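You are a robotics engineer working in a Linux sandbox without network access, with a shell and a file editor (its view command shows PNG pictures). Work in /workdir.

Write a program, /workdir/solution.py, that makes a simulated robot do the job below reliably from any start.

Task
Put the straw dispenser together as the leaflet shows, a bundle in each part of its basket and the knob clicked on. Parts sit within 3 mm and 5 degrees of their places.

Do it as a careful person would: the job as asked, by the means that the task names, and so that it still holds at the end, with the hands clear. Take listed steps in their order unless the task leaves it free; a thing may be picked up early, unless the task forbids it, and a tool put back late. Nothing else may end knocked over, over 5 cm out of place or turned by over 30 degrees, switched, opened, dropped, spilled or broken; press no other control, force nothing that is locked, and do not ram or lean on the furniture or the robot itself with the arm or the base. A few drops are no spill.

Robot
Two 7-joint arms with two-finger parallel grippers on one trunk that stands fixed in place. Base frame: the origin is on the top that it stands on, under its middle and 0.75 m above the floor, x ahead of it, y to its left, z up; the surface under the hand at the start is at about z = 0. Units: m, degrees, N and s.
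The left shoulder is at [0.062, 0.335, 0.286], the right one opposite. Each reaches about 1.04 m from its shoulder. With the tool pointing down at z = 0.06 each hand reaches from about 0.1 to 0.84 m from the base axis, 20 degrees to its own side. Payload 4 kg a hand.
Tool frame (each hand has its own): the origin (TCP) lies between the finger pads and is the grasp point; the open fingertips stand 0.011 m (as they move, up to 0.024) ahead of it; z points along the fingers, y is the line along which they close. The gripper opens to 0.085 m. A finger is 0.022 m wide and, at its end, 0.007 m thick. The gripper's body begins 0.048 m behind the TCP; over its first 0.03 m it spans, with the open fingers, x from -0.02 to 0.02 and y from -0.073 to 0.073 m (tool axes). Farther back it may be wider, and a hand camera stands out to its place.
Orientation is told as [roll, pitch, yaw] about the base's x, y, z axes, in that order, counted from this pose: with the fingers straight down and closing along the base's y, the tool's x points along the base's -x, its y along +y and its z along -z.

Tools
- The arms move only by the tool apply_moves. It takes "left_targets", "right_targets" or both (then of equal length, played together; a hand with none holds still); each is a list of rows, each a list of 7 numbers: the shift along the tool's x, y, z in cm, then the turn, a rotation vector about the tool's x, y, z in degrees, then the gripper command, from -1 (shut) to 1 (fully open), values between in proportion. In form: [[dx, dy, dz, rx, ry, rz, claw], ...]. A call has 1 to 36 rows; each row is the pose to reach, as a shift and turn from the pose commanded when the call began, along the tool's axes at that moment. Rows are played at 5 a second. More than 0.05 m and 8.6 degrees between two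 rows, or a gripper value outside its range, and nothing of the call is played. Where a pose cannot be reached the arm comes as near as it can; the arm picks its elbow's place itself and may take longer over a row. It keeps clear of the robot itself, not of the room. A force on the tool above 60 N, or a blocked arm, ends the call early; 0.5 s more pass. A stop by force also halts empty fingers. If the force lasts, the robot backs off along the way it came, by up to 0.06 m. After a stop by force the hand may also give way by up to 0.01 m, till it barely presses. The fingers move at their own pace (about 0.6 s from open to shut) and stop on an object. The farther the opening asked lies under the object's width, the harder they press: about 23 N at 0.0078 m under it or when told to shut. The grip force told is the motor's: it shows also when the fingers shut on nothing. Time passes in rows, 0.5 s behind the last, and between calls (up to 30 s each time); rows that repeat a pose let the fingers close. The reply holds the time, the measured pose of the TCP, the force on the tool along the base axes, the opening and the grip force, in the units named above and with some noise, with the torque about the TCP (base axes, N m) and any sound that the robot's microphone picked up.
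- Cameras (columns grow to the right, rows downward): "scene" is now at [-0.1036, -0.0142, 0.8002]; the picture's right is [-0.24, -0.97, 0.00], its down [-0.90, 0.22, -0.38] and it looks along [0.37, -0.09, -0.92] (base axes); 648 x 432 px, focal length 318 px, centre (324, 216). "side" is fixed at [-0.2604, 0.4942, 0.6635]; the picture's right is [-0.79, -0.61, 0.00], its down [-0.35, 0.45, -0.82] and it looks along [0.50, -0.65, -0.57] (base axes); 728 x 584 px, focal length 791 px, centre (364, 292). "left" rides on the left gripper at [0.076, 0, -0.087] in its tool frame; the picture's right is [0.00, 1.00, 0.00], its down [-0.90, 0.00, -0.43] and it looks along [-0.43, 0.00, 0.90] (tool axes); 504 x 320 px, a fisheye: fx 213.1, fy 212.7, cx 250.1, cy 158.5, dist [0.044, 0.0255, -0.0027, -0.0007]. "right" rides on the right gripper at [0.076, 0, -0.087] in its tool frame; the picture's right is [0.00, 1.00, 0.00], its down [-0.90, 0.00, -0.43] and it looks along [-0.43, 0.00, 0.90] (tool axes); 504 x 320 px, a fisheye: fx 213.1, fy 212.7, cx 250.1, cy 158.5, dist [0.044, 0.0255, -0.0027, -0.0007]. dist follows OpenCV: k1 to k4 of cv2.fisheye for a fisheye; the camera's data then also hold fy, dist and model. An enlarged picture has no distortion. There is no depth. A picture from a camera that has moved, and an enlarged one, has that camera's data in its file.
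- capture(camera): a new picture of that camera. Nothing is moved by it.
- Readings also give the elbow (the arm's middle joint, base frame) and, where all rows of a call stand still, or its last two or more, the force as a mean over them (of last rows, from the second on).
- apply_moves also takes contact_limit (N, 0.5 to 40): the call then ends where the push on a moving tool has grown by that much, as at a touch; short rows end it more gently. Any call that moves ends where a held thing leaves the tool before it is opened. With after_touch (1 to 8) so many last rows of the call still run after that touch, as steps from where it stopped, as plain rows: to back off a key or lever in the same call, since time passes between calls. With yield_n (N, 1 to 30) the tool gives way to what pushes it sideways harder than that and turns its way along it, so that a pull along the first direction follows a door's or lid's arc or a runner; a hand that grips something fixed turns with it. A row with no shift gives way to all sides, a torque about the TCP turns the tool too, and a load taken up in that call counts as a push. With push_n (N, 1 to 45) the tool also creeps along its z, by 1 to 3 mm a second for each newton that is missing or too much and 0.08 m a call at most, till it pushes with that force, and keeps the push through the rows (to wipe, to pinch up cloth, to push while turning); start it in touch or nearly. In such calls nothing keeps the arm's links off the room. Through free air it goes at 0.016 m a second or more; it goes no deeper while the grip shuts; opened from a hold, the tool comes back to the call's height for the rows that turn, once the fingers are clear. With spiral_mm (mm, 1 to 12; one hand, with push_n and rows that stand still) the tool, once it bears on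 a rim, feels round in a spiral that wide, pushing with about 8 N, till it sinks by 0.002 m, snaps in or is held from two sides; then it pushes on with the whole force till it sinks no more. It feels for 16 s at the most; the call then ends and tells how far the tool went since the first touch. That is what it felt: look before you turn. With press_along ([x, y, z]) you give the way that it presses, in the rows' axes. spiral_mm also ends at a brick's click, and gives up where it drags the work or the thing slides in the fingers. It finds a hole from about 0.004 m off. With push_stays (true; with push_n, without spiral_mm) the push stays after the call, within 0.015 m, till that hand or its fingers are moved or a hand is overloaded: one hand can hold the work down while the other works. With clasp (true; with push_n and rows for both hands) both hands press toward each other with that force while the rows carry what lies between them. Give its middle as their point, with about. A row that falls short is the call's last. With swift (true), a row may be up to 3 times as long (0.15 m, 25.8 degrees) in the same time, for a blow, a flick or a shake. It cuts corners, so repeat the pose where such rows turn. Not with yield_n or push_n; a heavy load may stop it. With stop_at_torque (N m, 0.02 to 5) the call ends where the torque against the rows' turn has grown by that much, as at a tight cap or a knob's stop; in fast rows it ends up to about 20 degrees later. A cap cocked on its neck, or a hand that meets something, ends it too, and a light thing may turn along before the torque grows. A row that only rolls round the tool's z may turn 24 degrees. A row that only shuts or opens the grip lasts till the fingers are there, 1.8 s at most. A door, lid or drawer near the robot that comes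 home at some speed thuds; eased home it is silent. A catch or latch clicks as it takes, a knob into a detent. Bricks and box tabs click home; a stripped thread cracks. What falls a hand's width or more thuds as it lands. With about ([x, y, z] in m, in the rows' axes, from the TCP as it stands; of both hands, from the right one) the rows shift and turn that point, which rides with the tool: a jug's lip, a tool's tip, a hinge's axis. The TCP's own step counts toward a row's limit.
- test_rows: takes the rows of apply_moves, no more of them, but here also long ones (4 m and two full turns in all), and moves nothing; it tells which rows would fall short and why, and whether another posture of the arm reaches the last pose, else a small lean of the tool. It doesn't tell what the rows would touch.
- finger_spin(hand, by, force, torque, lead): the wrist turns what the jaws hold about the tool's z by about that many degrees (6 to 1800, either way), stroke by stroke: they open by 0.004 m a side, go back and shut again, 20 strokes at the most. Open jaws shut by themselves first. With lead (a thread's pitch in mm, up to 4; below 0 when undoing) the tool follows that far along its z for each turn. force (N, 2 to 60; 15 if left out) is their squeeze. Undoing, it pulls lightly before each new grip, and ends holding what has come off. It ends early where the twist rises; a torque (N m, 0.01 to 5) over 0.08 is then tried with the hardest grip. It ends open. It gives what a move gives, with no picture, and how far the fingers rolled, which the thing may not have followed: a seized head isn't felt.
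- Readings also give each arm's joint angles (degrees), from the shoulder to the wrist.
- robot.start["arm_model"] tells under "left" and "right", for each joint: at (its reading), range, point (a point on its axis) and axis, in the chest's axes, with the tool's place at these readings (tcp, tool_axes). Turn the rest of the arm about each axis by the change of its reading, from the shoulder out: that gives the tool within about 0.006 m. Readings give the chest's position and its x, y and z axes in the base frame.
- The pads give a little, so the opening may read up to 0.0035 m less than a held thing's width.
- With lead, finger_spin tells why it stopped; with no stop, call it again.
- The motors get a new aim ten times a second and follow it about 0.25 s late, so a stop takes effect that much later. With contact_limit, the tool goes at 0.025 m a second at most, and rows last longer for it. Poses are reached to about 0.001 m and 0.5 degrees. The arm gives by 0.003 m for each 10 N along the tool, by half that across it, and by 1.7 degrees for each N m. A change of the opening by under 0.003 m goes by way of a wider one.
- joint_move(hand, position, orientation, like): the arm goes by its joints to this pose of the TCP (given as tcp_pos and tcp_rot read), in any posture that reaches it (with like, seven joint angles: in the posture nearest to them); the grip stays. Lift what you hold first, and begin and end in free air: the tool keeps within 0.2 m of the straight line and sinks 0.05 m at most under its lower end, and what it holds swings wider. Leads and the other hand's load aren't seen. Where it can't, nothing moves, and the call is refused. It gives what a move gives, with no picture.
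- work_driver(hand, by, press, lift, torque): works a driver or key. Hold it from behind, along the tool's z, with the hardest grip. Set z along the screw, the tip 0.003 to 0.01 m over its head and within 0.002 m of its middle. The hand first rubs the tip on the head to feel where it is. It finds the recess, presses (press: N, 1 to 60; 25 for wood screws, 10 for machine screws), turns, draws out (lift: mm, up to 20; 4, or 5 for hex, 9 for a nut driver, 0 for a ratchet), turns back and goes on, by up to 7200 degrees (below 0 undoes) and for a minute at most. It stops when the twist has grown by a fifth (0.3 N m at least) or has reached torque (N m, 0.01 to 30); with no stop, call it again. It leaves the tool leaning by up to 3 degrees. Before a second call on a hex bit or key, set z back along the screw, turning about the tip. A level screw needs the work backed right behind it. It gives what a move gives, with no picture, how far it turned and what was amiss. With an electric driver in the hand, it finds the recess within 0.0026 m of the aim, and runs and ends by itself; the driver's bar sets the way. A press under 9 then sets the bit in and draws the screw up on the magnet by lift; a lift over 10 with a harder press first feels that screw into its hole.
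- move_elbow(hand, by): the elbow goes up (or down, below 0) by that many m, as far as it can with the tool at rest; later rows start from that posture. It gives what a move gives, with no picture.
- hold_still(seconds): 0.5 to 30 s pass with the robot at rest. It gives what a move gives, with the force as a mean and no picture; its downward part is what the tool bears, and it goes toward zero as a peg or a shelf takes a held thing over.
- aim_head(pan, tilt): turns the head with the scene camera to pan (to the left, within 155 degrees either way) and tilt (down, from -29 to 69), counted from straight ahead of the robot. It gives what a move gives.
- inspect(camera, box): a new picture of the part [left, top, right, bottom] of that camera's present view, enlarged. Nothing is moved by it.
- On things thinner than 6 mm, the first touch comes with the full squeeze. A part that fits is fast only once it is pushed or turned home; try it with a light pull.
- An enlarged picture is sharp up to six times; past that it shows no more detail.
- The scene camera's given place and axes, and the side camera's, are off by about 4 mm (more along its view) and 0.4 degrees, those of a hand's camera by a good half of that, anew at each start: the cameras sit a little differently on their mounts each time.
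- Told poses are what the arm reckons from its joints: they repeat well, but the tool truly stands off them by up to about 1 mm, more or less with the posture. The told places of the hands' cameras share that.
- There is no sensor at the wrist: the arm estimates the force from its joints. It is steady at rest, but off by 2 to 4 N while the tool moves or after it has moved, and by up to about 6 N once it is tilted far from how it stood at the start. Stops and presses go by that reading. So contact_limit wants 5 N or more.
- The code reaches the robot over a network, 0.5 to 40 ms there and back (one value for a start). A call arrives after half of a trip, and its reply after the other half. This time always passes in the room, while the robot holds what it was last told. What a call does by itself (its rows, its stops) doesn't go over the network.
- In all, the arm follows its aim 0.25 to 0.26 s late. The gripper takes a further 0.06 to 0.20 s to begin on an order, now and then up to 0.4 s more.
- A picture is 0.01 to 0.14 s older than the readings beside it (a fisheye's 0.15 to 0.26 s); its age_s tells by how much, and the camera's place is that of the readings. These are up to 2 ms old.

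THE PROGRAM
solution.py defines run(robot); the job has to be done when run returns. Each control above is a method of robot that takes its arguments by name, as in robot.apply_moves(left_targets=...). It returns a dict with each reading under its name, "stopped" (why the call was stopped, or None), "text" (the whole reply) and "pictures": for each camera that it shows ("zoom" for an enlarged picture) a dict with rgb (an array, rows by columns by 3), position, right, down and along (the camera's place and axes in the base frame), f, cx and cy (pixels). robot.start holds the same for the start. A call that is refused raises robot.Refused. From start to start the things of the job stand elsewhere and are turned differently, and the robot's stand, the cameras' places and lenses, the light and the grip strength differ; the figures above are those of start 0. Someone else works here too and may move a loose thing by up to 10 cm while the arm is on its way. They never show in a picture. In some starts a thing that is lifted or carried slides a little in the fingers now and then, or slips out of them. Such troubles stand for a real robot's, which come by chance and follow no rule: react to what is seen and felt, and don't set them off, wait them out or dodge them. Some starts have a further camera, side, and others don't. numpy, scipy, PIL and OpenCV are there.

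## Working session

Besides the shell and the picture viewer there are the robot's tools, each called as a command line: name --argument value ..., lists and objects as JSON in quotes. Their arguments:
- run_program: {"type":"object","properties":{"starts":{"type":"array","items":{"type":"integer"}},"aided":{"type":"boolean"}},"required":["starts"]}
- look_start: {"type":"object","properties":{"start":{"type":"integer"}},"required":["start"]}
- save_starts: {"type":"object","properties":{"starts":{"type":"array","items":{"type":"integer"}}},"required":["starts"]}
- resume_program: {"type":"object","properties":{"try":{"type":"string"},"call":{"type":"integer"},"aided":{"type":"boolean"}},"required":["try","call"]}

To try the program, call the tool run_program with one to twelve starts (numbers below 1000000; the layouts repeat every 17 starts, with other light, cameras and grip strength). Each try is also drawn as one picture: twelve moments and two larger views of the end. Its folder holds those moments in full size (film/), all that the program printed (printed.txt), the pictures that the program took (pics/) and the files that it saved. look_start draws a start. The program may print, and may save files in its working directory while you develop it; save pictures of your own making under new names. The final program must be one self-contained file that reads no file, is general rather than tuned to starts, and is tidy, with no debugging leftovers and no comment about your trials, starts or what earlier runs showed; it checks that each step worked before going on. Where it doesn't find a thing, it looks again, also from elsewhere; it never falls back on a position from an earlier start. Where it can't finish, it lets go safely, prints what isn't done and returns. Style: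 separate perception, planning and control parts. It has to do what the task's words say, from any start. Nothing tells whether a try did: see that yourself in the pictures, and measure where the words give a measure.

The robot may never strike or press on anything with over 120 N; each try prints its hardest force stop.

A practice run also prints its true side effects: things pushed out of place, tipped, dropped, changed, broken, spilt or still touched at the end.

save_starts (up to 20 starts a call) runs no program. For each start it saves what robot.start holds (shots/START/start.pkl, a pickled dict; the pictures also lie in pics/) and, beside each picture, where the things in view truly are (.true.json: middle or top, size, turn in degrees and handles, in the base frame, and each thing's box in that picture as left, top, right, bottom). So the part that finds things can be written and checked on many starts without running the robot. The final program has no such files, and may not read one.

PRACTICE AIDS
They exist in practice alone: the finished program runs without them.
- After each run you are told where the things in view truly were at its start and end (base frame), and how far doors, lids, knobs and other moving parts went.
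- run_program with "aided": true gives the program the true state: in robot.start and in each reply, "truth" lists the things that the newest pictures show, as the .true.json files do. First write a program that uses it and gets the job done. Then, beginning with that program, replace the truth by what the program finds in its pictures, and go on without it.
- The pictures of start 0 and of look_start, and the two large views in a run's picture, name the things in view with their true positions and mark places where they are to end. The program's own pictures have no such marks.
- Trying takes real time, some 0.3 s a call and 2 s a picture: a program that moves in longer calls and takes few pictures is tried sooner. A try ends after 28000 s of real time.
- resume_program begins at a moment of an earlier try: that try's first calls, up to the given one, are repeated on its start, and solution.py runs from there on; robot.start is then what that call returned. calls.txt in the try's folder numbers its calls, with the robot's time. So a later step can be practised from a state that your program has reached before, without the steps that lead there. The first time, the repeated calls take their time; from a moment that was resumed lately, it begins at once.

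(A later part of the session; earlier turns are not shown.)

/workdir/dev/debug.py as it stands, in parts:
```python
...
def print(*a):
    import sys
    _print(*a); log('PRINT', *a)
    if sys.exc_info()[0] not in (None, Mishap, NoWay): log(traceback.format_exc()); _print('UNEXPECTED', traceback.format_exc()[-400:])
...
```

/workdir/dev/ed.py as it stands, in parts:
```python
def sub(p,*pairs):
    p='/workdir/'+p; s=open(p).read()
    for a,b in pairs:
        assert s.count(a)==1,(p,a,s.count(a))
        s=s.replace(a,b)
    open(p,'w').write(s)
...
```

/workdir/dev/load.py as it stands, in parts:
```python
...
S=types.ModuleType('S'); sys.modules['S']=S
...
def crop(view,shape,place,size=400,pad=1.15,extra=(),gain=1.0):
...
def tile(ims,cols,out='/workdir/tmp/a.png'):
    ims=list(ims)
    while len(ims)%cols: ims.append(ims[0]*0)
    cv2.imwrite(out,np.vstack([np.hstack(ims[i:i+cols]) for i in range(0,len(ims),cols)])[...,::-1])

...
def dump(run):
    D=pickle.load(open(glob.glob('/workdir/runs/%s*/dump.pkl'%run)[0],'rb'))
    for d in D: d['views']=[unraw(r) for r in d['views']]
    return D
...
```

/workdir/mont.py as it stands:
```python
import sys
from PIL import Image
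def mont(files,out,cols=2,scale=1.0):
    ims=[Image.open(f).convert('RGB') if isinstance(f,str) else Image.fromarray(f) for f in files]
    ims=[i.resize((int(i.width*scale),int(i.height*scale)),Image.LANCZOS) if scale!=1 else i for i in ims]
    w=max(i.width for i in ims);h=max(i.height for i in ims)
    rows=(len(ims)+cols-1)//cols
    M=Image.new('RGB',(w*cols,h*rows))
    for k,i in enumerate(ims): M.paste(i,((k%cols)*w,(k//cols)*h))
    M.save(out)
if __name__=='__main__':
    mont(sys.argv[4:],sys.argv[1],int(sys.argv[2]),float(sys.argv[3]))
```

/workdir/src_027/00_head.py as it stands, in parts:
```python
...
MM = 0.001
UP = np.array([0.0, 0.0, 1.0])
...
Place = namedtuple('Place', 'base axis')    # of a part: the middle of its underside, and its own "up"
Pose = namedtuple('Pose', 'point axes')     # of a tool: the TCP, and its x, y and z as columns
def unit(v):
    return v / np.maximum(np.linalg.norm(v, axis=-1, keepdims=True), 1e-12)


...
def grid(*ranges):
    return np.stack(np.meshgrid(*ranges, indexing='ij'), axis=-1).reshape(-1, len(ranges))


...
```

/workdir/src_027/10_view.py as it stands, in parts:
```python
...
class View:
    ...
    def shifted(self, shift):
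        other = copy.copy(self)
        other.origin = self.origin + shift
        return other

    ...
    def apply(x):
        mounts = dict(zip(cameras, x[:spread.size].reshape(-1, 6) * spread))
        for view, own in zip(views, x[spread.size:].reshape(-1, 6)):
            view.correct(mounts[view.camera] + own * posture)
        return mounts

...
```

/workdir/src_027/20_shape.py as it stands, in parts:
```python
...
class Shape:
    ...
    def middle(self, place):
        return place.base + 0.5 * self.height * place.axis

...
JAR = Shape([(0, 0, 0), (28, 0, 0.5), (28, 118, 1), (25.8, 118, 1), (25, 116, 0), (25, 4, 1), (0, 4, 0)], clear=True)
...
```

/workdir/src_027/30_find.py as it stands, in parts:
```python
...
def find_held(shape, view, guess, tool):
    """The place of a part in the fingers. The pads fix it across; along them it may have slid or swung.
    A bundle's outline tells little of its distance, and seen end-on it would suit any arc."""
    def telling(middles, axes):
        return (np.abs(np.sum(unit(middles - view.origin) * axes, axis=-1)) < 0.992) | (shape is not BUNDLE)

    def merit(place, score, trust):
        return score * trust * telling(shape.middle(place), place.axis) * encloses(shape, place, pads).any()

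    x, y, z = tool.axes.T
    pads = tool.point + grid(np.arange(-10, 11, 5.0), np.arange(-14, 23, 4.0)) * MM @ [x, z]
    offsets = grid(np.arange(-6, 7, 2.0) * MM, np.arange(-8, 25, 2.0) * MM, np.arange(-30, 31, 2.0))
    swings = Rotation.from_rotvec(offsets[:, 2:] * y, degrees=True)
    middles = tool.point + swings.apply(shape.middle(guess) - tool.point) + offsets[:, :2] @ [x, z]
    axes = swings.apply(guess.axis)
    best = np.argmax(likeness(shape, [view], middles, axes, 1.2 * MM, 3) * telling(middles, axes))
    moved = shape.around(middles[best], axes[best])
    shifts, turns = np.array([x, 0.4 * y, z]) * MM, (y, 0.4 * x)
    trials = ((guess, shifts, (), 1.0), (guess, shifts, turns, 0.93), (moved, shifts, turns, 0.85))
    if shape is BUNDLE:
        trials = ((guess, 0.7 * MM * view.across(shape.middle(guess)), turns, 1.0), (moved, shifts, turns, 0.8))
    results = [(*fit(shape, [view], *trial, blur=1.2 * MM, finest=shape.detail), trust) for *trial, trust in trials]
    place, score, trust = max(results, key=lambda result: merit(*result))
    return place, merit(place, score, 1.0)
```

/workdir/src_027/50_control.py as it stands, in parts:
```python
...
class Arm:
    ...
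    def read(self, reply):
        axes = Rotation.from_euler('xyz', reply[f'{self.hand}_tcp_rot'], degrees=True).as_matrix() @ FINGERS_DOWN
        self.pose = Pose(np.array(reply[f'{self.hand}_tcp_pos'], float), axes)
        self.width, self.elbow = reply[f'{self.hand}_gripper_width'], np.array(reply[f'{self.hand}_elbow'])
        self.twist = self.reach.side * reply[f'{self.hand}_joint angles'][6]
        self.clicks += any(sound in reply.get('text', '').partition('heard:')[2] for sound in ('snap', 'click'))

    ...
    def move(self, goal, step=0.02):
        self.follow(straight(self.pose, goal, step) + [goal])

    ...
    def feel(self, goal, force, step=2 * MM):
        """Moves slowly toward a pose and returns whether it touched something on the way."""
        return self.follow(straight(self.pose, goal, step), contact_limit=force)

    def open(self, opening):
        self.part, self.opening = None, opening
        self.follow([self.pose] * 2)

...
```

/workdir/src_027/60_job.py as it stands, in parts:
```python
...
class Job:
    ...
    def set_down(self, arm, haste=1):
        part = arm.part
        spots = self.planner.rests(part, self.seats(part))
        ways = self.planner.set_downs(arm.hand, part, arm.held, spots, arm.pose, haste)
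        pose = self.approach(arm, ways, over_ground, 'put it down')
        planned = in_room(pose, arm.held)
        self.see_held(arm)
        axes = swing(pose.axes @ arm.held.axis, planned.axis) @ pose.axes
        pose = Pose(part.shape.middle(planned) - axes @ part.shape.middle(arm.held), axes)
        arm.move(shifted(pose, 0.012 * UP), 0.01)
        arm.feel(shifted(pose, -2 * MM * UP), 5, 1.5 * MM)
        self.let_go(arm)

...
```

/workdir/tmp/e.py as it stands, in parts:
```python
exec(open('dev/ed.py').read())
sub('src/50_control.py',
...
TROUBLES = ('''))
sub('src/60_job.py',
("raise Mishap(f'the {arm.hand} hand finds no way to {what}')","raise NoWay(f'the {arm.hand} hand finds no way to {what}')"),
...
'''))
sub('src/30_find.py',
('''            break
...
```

```bash
cd /workdir && cat > tmp/t46.py <<'EOF'
exec(open('dev/load.py').read())
D=dump('028_start2566'); d=[d for d in D if d['tag']=='held' and d['call']==136][0]
v=d['views'][0]; tool=S.Pose(*d['tool']); g=S.Place(*d['guess']); T=[t for t in d['truth'] if t['name'].endswith('jar')][0]
print('tool',tool.point*1000,tool.axes.T, 'guess middle',S.JAR.middle(g)*1000,'truth',T['centre'],T['tilt'],'slide in tool',(T['centre']-S.JAR.middle(g))@tool.axes*1000)
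tile([crop(v,S.JAR,g,size=700,pad=1.25,extra=[(S.JAR,S.Place(*d['place']),(0,128,255))]),cv2.resize(v.rgb,(700,700))],2)
EOF
python3 tmp/t46.py; grep -n "" runs/028_start2566/calls.txt | sed -n 127,139p; python3 tmp/t37.py | grep -v bundle | tail -60 | cut -c1-150
```

```text
tool [ 315.9 -180.1  124.7] [[-0.5  -0.   -0.86]
 [-0.    1.   -0.  ]
 [ 0.86  0.   -0.5 ]] guess middle [ 330.39 -180.2    94.26] truth [0.342, -0.173, 0.063] 10 slide in tool [21.11  7.26 25.8 ]
127:127 267.8 s apply_moves
128:128 269.3 s apply_moves
129:129 271.2 s apply_moves
130:130 272.2 s test_rows
131:131 275.2 s apply_moves
132:132 278.3 s apply_moves
133:133 281.4 s apply_moves
134:134 284.3 s apply_moves
135:135 287.6 s apply_moves
136:136 291.1 s apply_moves
137:137 291.1 s inspect
138:138 293.1 s apply_moves
139:139 293.4 s test_rows
1003
   016_start31 59 jar true slide [10.2  1.2 23. ] fit off [ 0.4  0.3 -0.4] slant -0 0.46
   016_start31 63 jar true slide [10.1  0.6 23. ] fit off [ 0.5 -0.4 -0.3] slant -0 0.45
   021_start1 160 jar true slide [3.7 2.  1.9] fit off [ 1.5  2.1 -2.5] slant 60 0.47
   022_start41 72 jar true slide [-1.8  0.1 12.4] fit off [-0.5  0.  -1.2] slant -0 0.38
   025_start1717 162 jar true slide [2.6 0.5 2.3] fit off [-0.2  0.9 -0.8] slant -60 0.48
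   028_start2566 136 jar true slide [21.1  7.3 25.8] fit off [41.7  7.7  6.1] slant -60 0.40
jar 173 prior |err| p50/p90/p98 [[0.6, 1.4, 3.2], [0.4, 0.8, 1.5], [0.3, 0.8, 8.2]] fit [[0.4, 0.9, 1.5], [0.4, 1.2, 1.9], [0.9, 1.4, 2.1]]
   016_start20 104 basket true slide [-1.9 -1.3  6.6] fit off [0.  0.6 0.4] slant -0 0.67
   016_start20 113 basket true slide [-1.  -1.1 10.5] fit off [ 0.2  0.7 -0.7] slant -0 0.66
   016_start23 92 basket true slide [-0.8  1.1  3.9] fit off [ 0.7  0.6 -0.5] slant -0 0.67
   016_start23 96 basket true slide [-1.3  0.8  3.7] fit off [-0.4  0.3 -0.7] slant -0 0.68
   016_start31 97 basket true slide [ 0.4  0.4 24.2] fit off [ 1.2 -0.5  0.3] slant 0 0.65
   016_start31 101 basket true slide [ 0.3  0.2 23.7] fit off [ 0.5 -0.9 -0.3] slant 0 0.74
   019_start2 248 basket true slide [-1.3  0.3 23.5] fit off [-0.9  0.1 -0.7] slant -0 0.75
   021_start9 398 basket true slide [ 0.2 -0.3  3.6] fit off [-0.1  0.  -0.8] slant -0 0.62
   021_start9 407 basket true slide [-0.2  0.1 10.8] fit off [-0.5  0.3 -0.2] slant -0 0.70
   021_start9 415 basket true slide [-0.3 -0.3 15.7] fit off [-0.8 -0.4 -0.5] slant -0 0.70
   022_start41 106 basket true slide [ 0.8  0.3 21.5] fit off [ 0.7 -0.1 -0.9] slant -0 0.67
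   022_start41 110 basket true slide [ 0.4  0.2 21.2] fit off [-0.1 -0.5 -1. ] slant -0 0.72
   025_start1733 106 basket true slide [ 0.6  0.7 21.3] fit off [ 0.3 -0.6 -0.5] slant 0 0.70
   025_start1733 164 basket true slide [ 0.8 -0.2  6.2] fit off [-0.3 -1.1 -0.7] slant -0 0.71
   028_start2556 386 basket true slide [-3.6 -0.  12.7] fit off [-0.5 -0.1 -2.4] slant -75 0.70
basket 157 prior |err| p50/p90/p98 [[0.7, 1.5, 2.1], [0.3, 1.0, 1.5], [0.3, 1.9, 21.5]] fit [[0.5, 1.3, 2.0], [0.5, 1.1, 1.3], [0.5, 1.0, 1.8]]
lid 123 prior |err| p50/p90/p98 [[0.4, 1.0, 1.4], [0.4, 0.9, 1.2], [0.3, 0.7, 1.1]] fit [[0.4, 0.9, 1.3], [0.4, 0.9, 1.6], [0.4, 0.8, 1.1]]
   022_start46 330 knob true slide [-3.7  0.8 -1. ] fit off [-3.5 -0.6 -1.1] slant -90 0.69
   023_start55 631 knob true slide [ 0.6  0.6 -4.3] fit off [-0.7  0.7 -1.2] slant -15 0.77
   028_start2552 795 knob true slide [-1.1  0.2 -2.9] fit off [-0.6 -0.1 -1.4] slant -75 0.76
knob 127 prior |err| p50/p90/p98 [[0.9, 1.9, 2.5], [0.5, 1.0, 1.6], [0.5, 1.1, 2.1]] fit [[0.6, 1.5, 1.8], [0.4, 1.0, 1.4], [1.4, 2.2, 2.5]]
```

View /workdir/tmp/a.png

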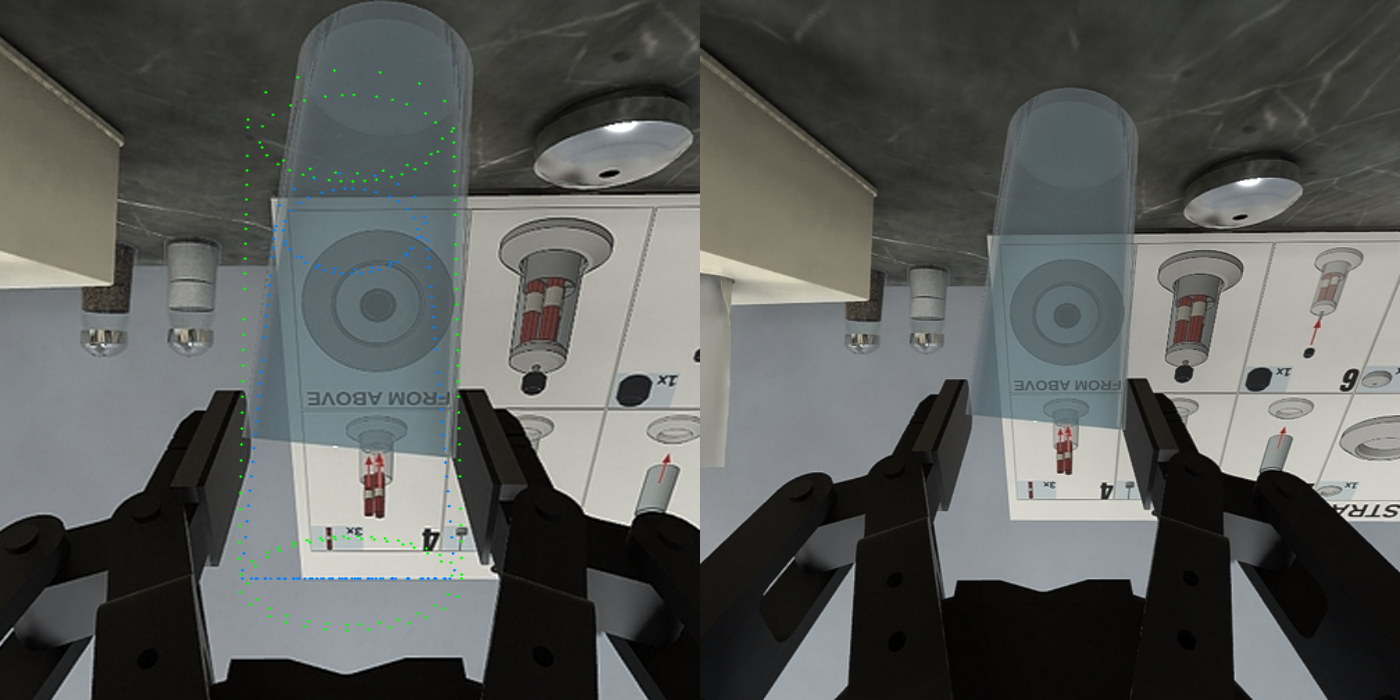

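```bash
cd /workdir && python3 tmp/t41.py > tmp/before.txt & cd /workdir && sleep 5 && python3 - <<'EOF'
exec(open('dev/ed.py').read())
sub('src/30_find.py',
("""    offsets = grid(np.arange(-6, 7, 2.0) * MM, np.arange(-8, 25, 2.0) * MM, np.arange(-30, 31, 2.0))
    swings = Rotation.from_rotvec(offsets[:, 2:] * y, degrees=True)
    middles = tool.point + swings.apply(shape.middle(guess) - tool.point) + offsets[:, :2] @ [x, z]
""","""    offsets = grid(np.arange(-6, 7, 2.0) * MM, np.arange(-8, 33, 2.0) * MM, np.arange(-30, 31, 2.0))
    slides = [offsets[:, :2] @ [np.cross(y, way), way] for way in (z, unit(y[2] * y - UP))]
    swings = Rotation.from_rotvec(np.tile(offsets[:, 2:], (2, 1)) * y, degrees=True)
    middles = tool.point + swings.apply(shape.middle(guess) - tool.point) + np.concatenate(slides)
"""),
("""The pads fix it across; along them it may have slid or swung.
    A bundle's""","""The pads fix it across, but it may have swung, and slid
    along the fingers or downward. A bundle's"""),
("""outline tells little of its distance, and seen end-on it would suit any arc.""","""outline tells little of its distance, and end-on it suits any arc."""))
sub('src/60_job.py',("""        arm.move(shifted(pose, 0.012 * UP), 0.01)
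""","""        arm.feel(shifted(pose, 0.012 * UP), 7, 4 * MM)
"""))
EOF
python3 tmp/t41.py > tmp/after.txt; wait; diff tmp/before.txt tmp/after.txt; echo; grep -v 025_start1728 tmp/after.txt
```

```text
1,3c1,3
< 019_start5 552 bundle sl 45 [ -5.6    2.36 -11.67] 15.0 0.21 old [10.44  0.49  7.93] 13.8
< 019_start5 559 bundle sl 45 [ -7.13   2.38 -12.77] 16.6 0.23 old [8.74 0.51 8.68] 12.7
< 021_start9 630 bundle sl -60 [-41.23   0.52  -5.38] 32.7 0.17 old [-43.29  -0.08  -7.26] 17.7
---
> 019_start5 552 bundle sl 45 [ -5.72   2.32 -11.49] 15.0 0.21 old [10.44  0.49  7.93] 13.8
> 019_start5 559 bundle sl 45 [ -7.55   2.52 -12.86] 17.2 0.23 old [8.74 0.51 8.68] 12.7
> 021_start9 630 bundle sl -60 [-2.31 -0.27  3.72] 1.7 0.69 old [-43.29  -0.08  -7.26] 17.7
8,19c8,19
< 025_start1728 246 bundle sl 15 [ 2.77 -1.34 -5.55] 1.6 0.59 old [-21.27   0.56  26.45] 27.4
< 025_start1728 253 bundle sl 15 [ 3.65 -1.01 -5.26] 2.0 0.65 old [-19.5    0.61  27.01] 26.3
< 025_start1728 260 bundle sl 15 [ 3.67 -1.33 -4.68] 2.2 0.65 old [-19.51   0.31  27.62] 26.5
< 025_start1728 264 bundle sl 15 [ 4.11 -0.37 -5.65] 2.3 0.59 old [-20.61   1.17  29.93] 26.8
< 025_start1728 285 bundle sl 15 [ 4.56 -0.39 -9.58] 6.4 0.66 old [-22.43   0.98  23.71] 10.3
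< 025_start1728 289 bundle sl 15 [ 5.82 -0.72 -9.92] 6.5 0.65 old [-22.18   0.61  25.77] 43.7
< 025_start1728 301 bundle sl 15 [ 4.26 -0.5  -9.74] 6.2 0.66 old [-22.75   0.85  23.58] 10.1
< 025_start1728 305 bundle sl 15 [  5.42  -0.77 -10.14] 6.3 0.65 old [-22.44   0.56  25.26] 43.8
< 025_start1728 320 bundle sl 15 [-12.18  -0.16  10.97] 43.3 0.44 old [-34.27   1.18  30.69] 84.8
< 028_start2563 344 basket sl 75 [ 1.45 -0.53 -0.53] 0.3 0.17 old [ -9.21   1.09 -19.83] 26.6
< 028_start2566 136 jar sl -60 [-41.71  -7.67  -6.12] 12.1 0.40 old [-41.71  -7.67  -6.12] 12.1
< jar 173 new [[0.4, 0.9, 1.5], [0.4, 1.2, 1.9], [0.9, 1.4, 2.1], [0.1, 0.4, 0.7]] 
---
> 025_start1728 246 bundle sl 15 [ 2.93 -1.34 -5.89] 1.8 0.60 old [-21.27   0.56  26.45] 27.4
> 025_start1728 253 bundle sl 15 [ 3.76 -1.01 -5.63] 2.0 0.65 old [-19.5    0.61  27.01] 26.3
> 025_start1728 260 bundle sl 15 [ 3.78 -1.31 -5.05] 2.1 0.65 old [-19.51   0.31  27.62] 26.5
> 025_start1728 264 bundle sl 15 [ 4.3  -0.36 -5.97] 2.4 0.59 old [-20.61   1.17  29.93] 26.8
> 025_start1728 285 bundle sl 15 [ 4.02 -0.38 -8.04] 6.4 0.66 old [-22.43   0.98  23.71] 10.3
> 025_start1728 289 bundle sl 15 [ 5.32 -0.71 -8.36] 6.6 0.65 old [-22.18   0.61  25.77] 43.7
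> 025_start1728 301 bundle sl 15 [ 3.71 -0.5  -8.2 ] 6.1 0.66 old [-22.75   0.85  23.58] 10.1
> 025_start1728 305 bundle sl 15 [ 4.93 -0.77 -8.58] 6.4 0.65 old [-22.44   0.56  25.26] 43.8
> 025_start1728 320 bundle sl 15 [-13.31  -0.41  12.22] 46.0 0.43 old [-34.27   1.18  30.69] 84.8
> 028_start2563 344 basket sl 75 [ 1.45 -0.53 -0.53] 0.3 0.19 old [ -9.21   1.09 -19.83] 26.6
> 028_start2566 136 jar sl -60 [-26.41  -1.92 -16.72] 0.1 0.28 old [-41.71  -7.67  -6.12] 12.1
> jar 173 new [[0.4, 0.9, 1.5], [0.4, 1.2, 1.9], [0.9, 1.4, 2.1], [0.1, 0.4, 0.6]] 
23c23
< bundle 423 new [[0.6, 1.5, 3.9], [0.5, 1.2, 1.7], [0.4, 1.3, 5.5], [0.5, 1.6, 5.1]] 
---
> bundle 423 new [[0.6, 1.5, 3.7], [0.5, 1.2, 1.7], [0.4, 1.3, 5.8], [0.5, 1.7, 3.7]] 

019_start5 552 bundle sl 45 [ -5.72   2.32 -11.49] 15.0 0.21 old [10.44  0.49  7.93] 13.8
019_start5 559 bundle sl 45 [ -7.55   2.52 -12.86] 17.2 0.23 old [8.74 0.51 8.68] 12.7
021_start9 630 bundle sl -60 [-2.31 -0.27  3.72] 1.7 0.69 old [-43.29  -0.08  -7.26] 17.7
022_start38 162 bundle sl 0 [ 1.99 -0.54 -3.97] 1.4 0.64 old [ 0.32 -0.53 -0.42] 0.2
023_start55 277 basket sl 60 [-1.53 -1.58 -1.37] 2.0 0.14 old [-27.31  -3.86  -9.35] 33.5
023_start63 388 basket sl 75 [-0.17  0.4  -0.58] 0.2 0.15 old [-3.06 -0.85  1.  ] 0.4
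023_start64 280 basket sl 75 [0.53 0.52 0.19] 0.9 0.14 old [1.47 0.09 0.37] 0.9
028_start2563 344 basket sl 75 [ 1.45 -0.53 -0.53] 0.3 0.19 old [ -9.21   1.09 -19.83] 26.6
028_start2566 136 jar sl -60 [-26.41  -1.92 -16.72] 0.1 0.28 old [-41.71  -7.67  -6.12] 12.1
jar 173 new [[0.4, 0.9, 1.5], [0.4, 1.2, 1.9], [0.9, 1.4, 2.1], [0.1, 0.4, 0.6]] 
   old [[0.4, 0.9, 1.5], [0.4, 1.2, 1.9], [0.9, 1.4, 2.1], [0.1, 0.4, 0.7]]
basket 157 new [[0.5, 1.3, 1.7], [0.5, 1.1, 1.3], [0.5, 1.0, 1.5], [0.1, 0.5, 0.9]] 
   old [[0.5, 1.3, 2.0], [0.5, 1.1, 1.3], [0.5, 1.0, 1.8], [0.1, 0.5, 1.0]]
bundle 423 new [[0.6, 1.5, 3.7], [0.5, 1.2, 1.7], [0.4, 1.3, 5.8], [0.5, 1.7, 3.7]] 
   old [[0.8, 2.8, 20.1], [0.5, 1.1, 1.6], [0.9, 4.2, 23.7], [0.5, 2.5, 15.1]]
lid 123 new [[0.4, 0.9, 1.3], [0.4, 0.9, 1.6], [0.4, 0.8, 1.1], [0.4, 1.0, 1.4]] 
   old [[0.4, 0.9, 1.3], [0.4, 0.9, 1.6], [0.4, 0.8, 1.1], [0.4, 1.0, 1.4]]
knob 127 new [[0.6, 1.5, 1.8], [0.4, 1.0, 1.4], [1.4, 2.2, 2.5], [0.4, 1.3, 1.9]] 
   old [[0.6, 1.5, 1.8], [0.4, 1.0, 1.4], [1.4, 2.2, 2.5], [0.4, 1.3, 1.9]]
```

```bash
cd /workdir && cat build.sh && python3 dev/unused.py; awk 'length>120 {print FILENAME": "FNR}' src/*.py; diff -r src_027 src; ls runs | tail -5
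```

```text
#!/bin/sh
# ./build.sh [debug]: solution.py from src/*.py
cd /workdir; cat src/*.py > solution.py; [ "$1" = debug ] && cat dev/debug.py >> solution.py; python3 -c "import ast;ast.parse(open('solution.py').read())" && wc -l solution.py
diff -r src_027/30_find.py src/30_find.py
340,341c340,341
<     """The place of a part in the fingers. The pads fix it across; along them it may have slid or swung.
<     A bundle's outline tells little of its distance, and seen end-on it would suit any arc."""
---
>     """The place of a part in the fingers. The pads fix it across, but it may have swung, and slid
>     along the fingers or downward. A bundle's outline tells little of its distance, and end-on it suits any arc."""
350,352c350,353
<     offsets = grid(np.arange(-6, 7, 2.0) * MM, np.arange(-8, 25, 2.0) * MM, np.arange(-30, 31, 2.0))
<     swings = Rotation.from_rotvec(offsets[:, 2:] * y, degrees=True)
<     middles = tool.point + swings.apply(shape.middle(guess) - tool.point) + offsets[:, :2] @ [x, z]
---
>     offsets = grid(np.arange(-6, 7, 2.0) * MM, np.arange(-8, 33, 2.0) * MM, np.arange(-30, 31, 2.0))
>     slides = [offsets[:, :2] @ [np.cross(y, way), way] for way in (z, unit(y[2] * y - UP))]
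>     swings = Rotation.from_rotvec(np.tile(offsets[:, 2:], (2, 1)) * y, degrees=True)
>     middles = tool.point + swings.apply(shape.middle(guess) - tool.point) + np.concatenate(slides)
diff -r src_027/60_job.py src/60_job.py
412c412
<         arm.move(shifted(pose, 0.012 * UP), 0.01)
---
>         arm.feel(shifted(pose, 0.012 * UP), 7, 4 * MM)
028_start2556
028_start2558
028_start2560
028_start2563
028_start2566
```

```bash
cd /workdir && sed -n 330,375p src/30_find.py; sed -n 395,435p src/60_job.py; ./build.sh; tail -30 solution.py; grep -n "debug\|DROP\|truth" solution.py
```

```text
    across = np.arange(-9, 9.1, 1.0) * MM
    trials = grid(across, across, [0, 0.017, 0.034], np.arange(0, 60, 10.0))
    start = trials[np.argmax(score(trials, 0.5 * MM))]
    offset, best = climb(lambda x, blur: score(start + x, blur), [0.5 * MM, 0.5 * MM, 6 * MM, 4],
                         np.geomspace(0.5 * MM, 0.2 * MM, 8))
    return middles((start + offset)[None])[0], best


def find_held(shape, view, guess, tool):
    """The place of a part in the fingers. The pads fix it across, but it may have swung, and slid
    along the fingers or downward. A bundle's outline tells little of its distance, and end-on it suits any arc."""
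    def telling(middles, axes):
        return (np.abs(np.sum(unit(middles - view.origin) * axes, axis=-1)) < 0.992) | (shape is not BUNDLE)

    def merit(place, score, trust):
        return score * trust * telling(shape.middle(place), place.axis) * encloses(shape, place, pads).any()

    x, y, z = tool.axes.T
    pads = tool.point + grid(np.arange(-10, 11, 5.0), np.arange(-14, 23, 4.0)) * MM @ [x, z]
    offsets = grid(np.arange(-6, 7, 2.0) * MM, np.arange(-8, 33, 2.0) * MM, np.arange(-30, 31, 2.0))
    slides = [offsets[:, :2] @ [np.cross(y, way), way] for way in (z, unit(y[2] * y - UP))]
    swings = Rotation.from_rotvec(np.tile(offsets[:, 2:], (2, 1)) * y, degrees=True)
    middles = tool.point + swings.apply(shape.middle(guess) - tool.point) + np.concatenate(slides)
    axes = swings.apply(guess.axis)
    best = np.argmax(likeness(shape, [view], middles, axes, 1.2 * MM, 3) * telling(middles, axes))
    moved = shape.around(middles[best], axes[best])
    shifts, turns = np.array([x, 0.4 * y, z]) * MM, (y, 0.4 * x)
    trials = ((guess, shifts, (), 1.0), (guess, shifts, turns, 0.93), (moved, shifts, turns, 0.85))
    if shape is BUNDLE:
        trials = ((guess, 0.7 * MM * view.across(shape.middle(guess)), turns, 1.0), (moved, shifts, turns, 0.8))
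    results = [(*fit(shape, [view], *trial, blur=1.2 * MM, finest=shape.detail), trust) for *trial, trust in trials]
    place, score, trust = max(results, key=lambda result: merit(*result))
    return place, merit(place, score, 1.0)

    @staticmethod
    def let_go(arm):
        part = arm.part
        part.place, part.left_at = in_room(arm.pose, arm.held), arm.pose.point
        arm.open(part.opening)
        arm.move(backed_off(arm.pose), 0.012)

    def set_down(self, arm, haste=1):
        part = arm.part
        spots = self.planner.rests(part, self.seats(part))
        ways = self.planner.set_downs(arm.hand, part, arm.held, spots, arm.pose, haste)
        pose = self.approach(arm, ways, over_ground, 'put it down')
        planned = in_room(pose, arm.held)
        self.see_held(arm)
        axes = swing(pose.axes @ arm.held.axis, planned.axis) @ pose.axes
        pose = Pose(part.shape.middle(planned) - axes @ part.shape.middle(arm.held), axes)
        arm.feel(shifted(pose, 0.012 * UP), 7, 4 * MM)
        arm.feel(shifted(pose, -2 * MM * UP), 5, 1.5 * MM)
        self.let_go(arm)

    def insert(self, arm):
        """Puts the held part into the dispenser. Where it meets a rim, the aim is shifted a little."""
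        part = arm.part
        seat, pose = self.bring_over(arm)
        for attempt, aim in enumerate(AIMS):
            self.see_held(arm)
            plumb = swing(pose.axes @ arm.held.axis, UP) @ pose.axes
            pose = self.planner.release_pose(part, arm.held, seat + aim, plumb)
            arm.move_exactly(self.planner.hover_pose(part, arm.held, pose, 5 * MM))
            if self.push_home(arm, part, pose):
                self.let_go(arm)
                return
            arm.move(self.planner.hover_pose(part, arm.held, pose), 0.01)
            if attempt == 4 or not self.dispenser_is_there(arm):
                self.take_aim(arm, part)
                seat, pose = self.bring_over(arm)
        raise Mishap('it does not go in')

    def bring_over(self, arm):
        """Carries the held part to just above the dispenser. Returns its seat and the tool's pose there."""
2018 solution.py
    def press(self, arm, part):
        """Presses with shut fingers on a knob that has come onto the rod by itself."""
        arm.open(0.0)
        top = self.room.foot.base + (part.seat + part.shape.height) * UP
        pose = arm.reach.pose(top + tips_ahead(0.0) * UP, -UP, float(np.clip(arm.twist, -90, 90)))
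        self.travel(arm, backed_off(pose, 0.03))
        arm.feel(backed_off(pose, -8 * MM), CLICK_FORCE, MM)
        arm.move(backed_off(pose, 0.03), 0.012)

    def check(self, arm, part, least):
        """Looks whether a part sits in its place, with at least this likeness."""
        shape, seat = part.shape, upright(self.room.foot.base + part.seat * UP)
        if shape is BUNDLE:
            raised = self.read_basket(self.sight_dispenser(arm))
            part.seated = 3 - len(self.empty) > sum(other.seated for other in self.parts if other.shape is BUNDLE)
            if raised:
                part.place, self.surveyed = raised[0], False
        else:
            views = [self.look(arm, shape, seat, slopes) for slopes in (ASIDE, ABOVE)]
            place, score = pin_down(shape, (), views, seat)
            in_place = np.linalg.norm(place.base - seat.base) < 4 * MM and angle_between(place.axis, UP) < 4
            part.seated = score > least and in_place
            if part.seated and shape is not KNOB:
                self.take_aim(arm, self.parts[self.parts.index(part) + 1])
        self.move_dispenser(self.room.foot.base)
        return part.seated


def run(robot):
    Job(robot).run()
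```

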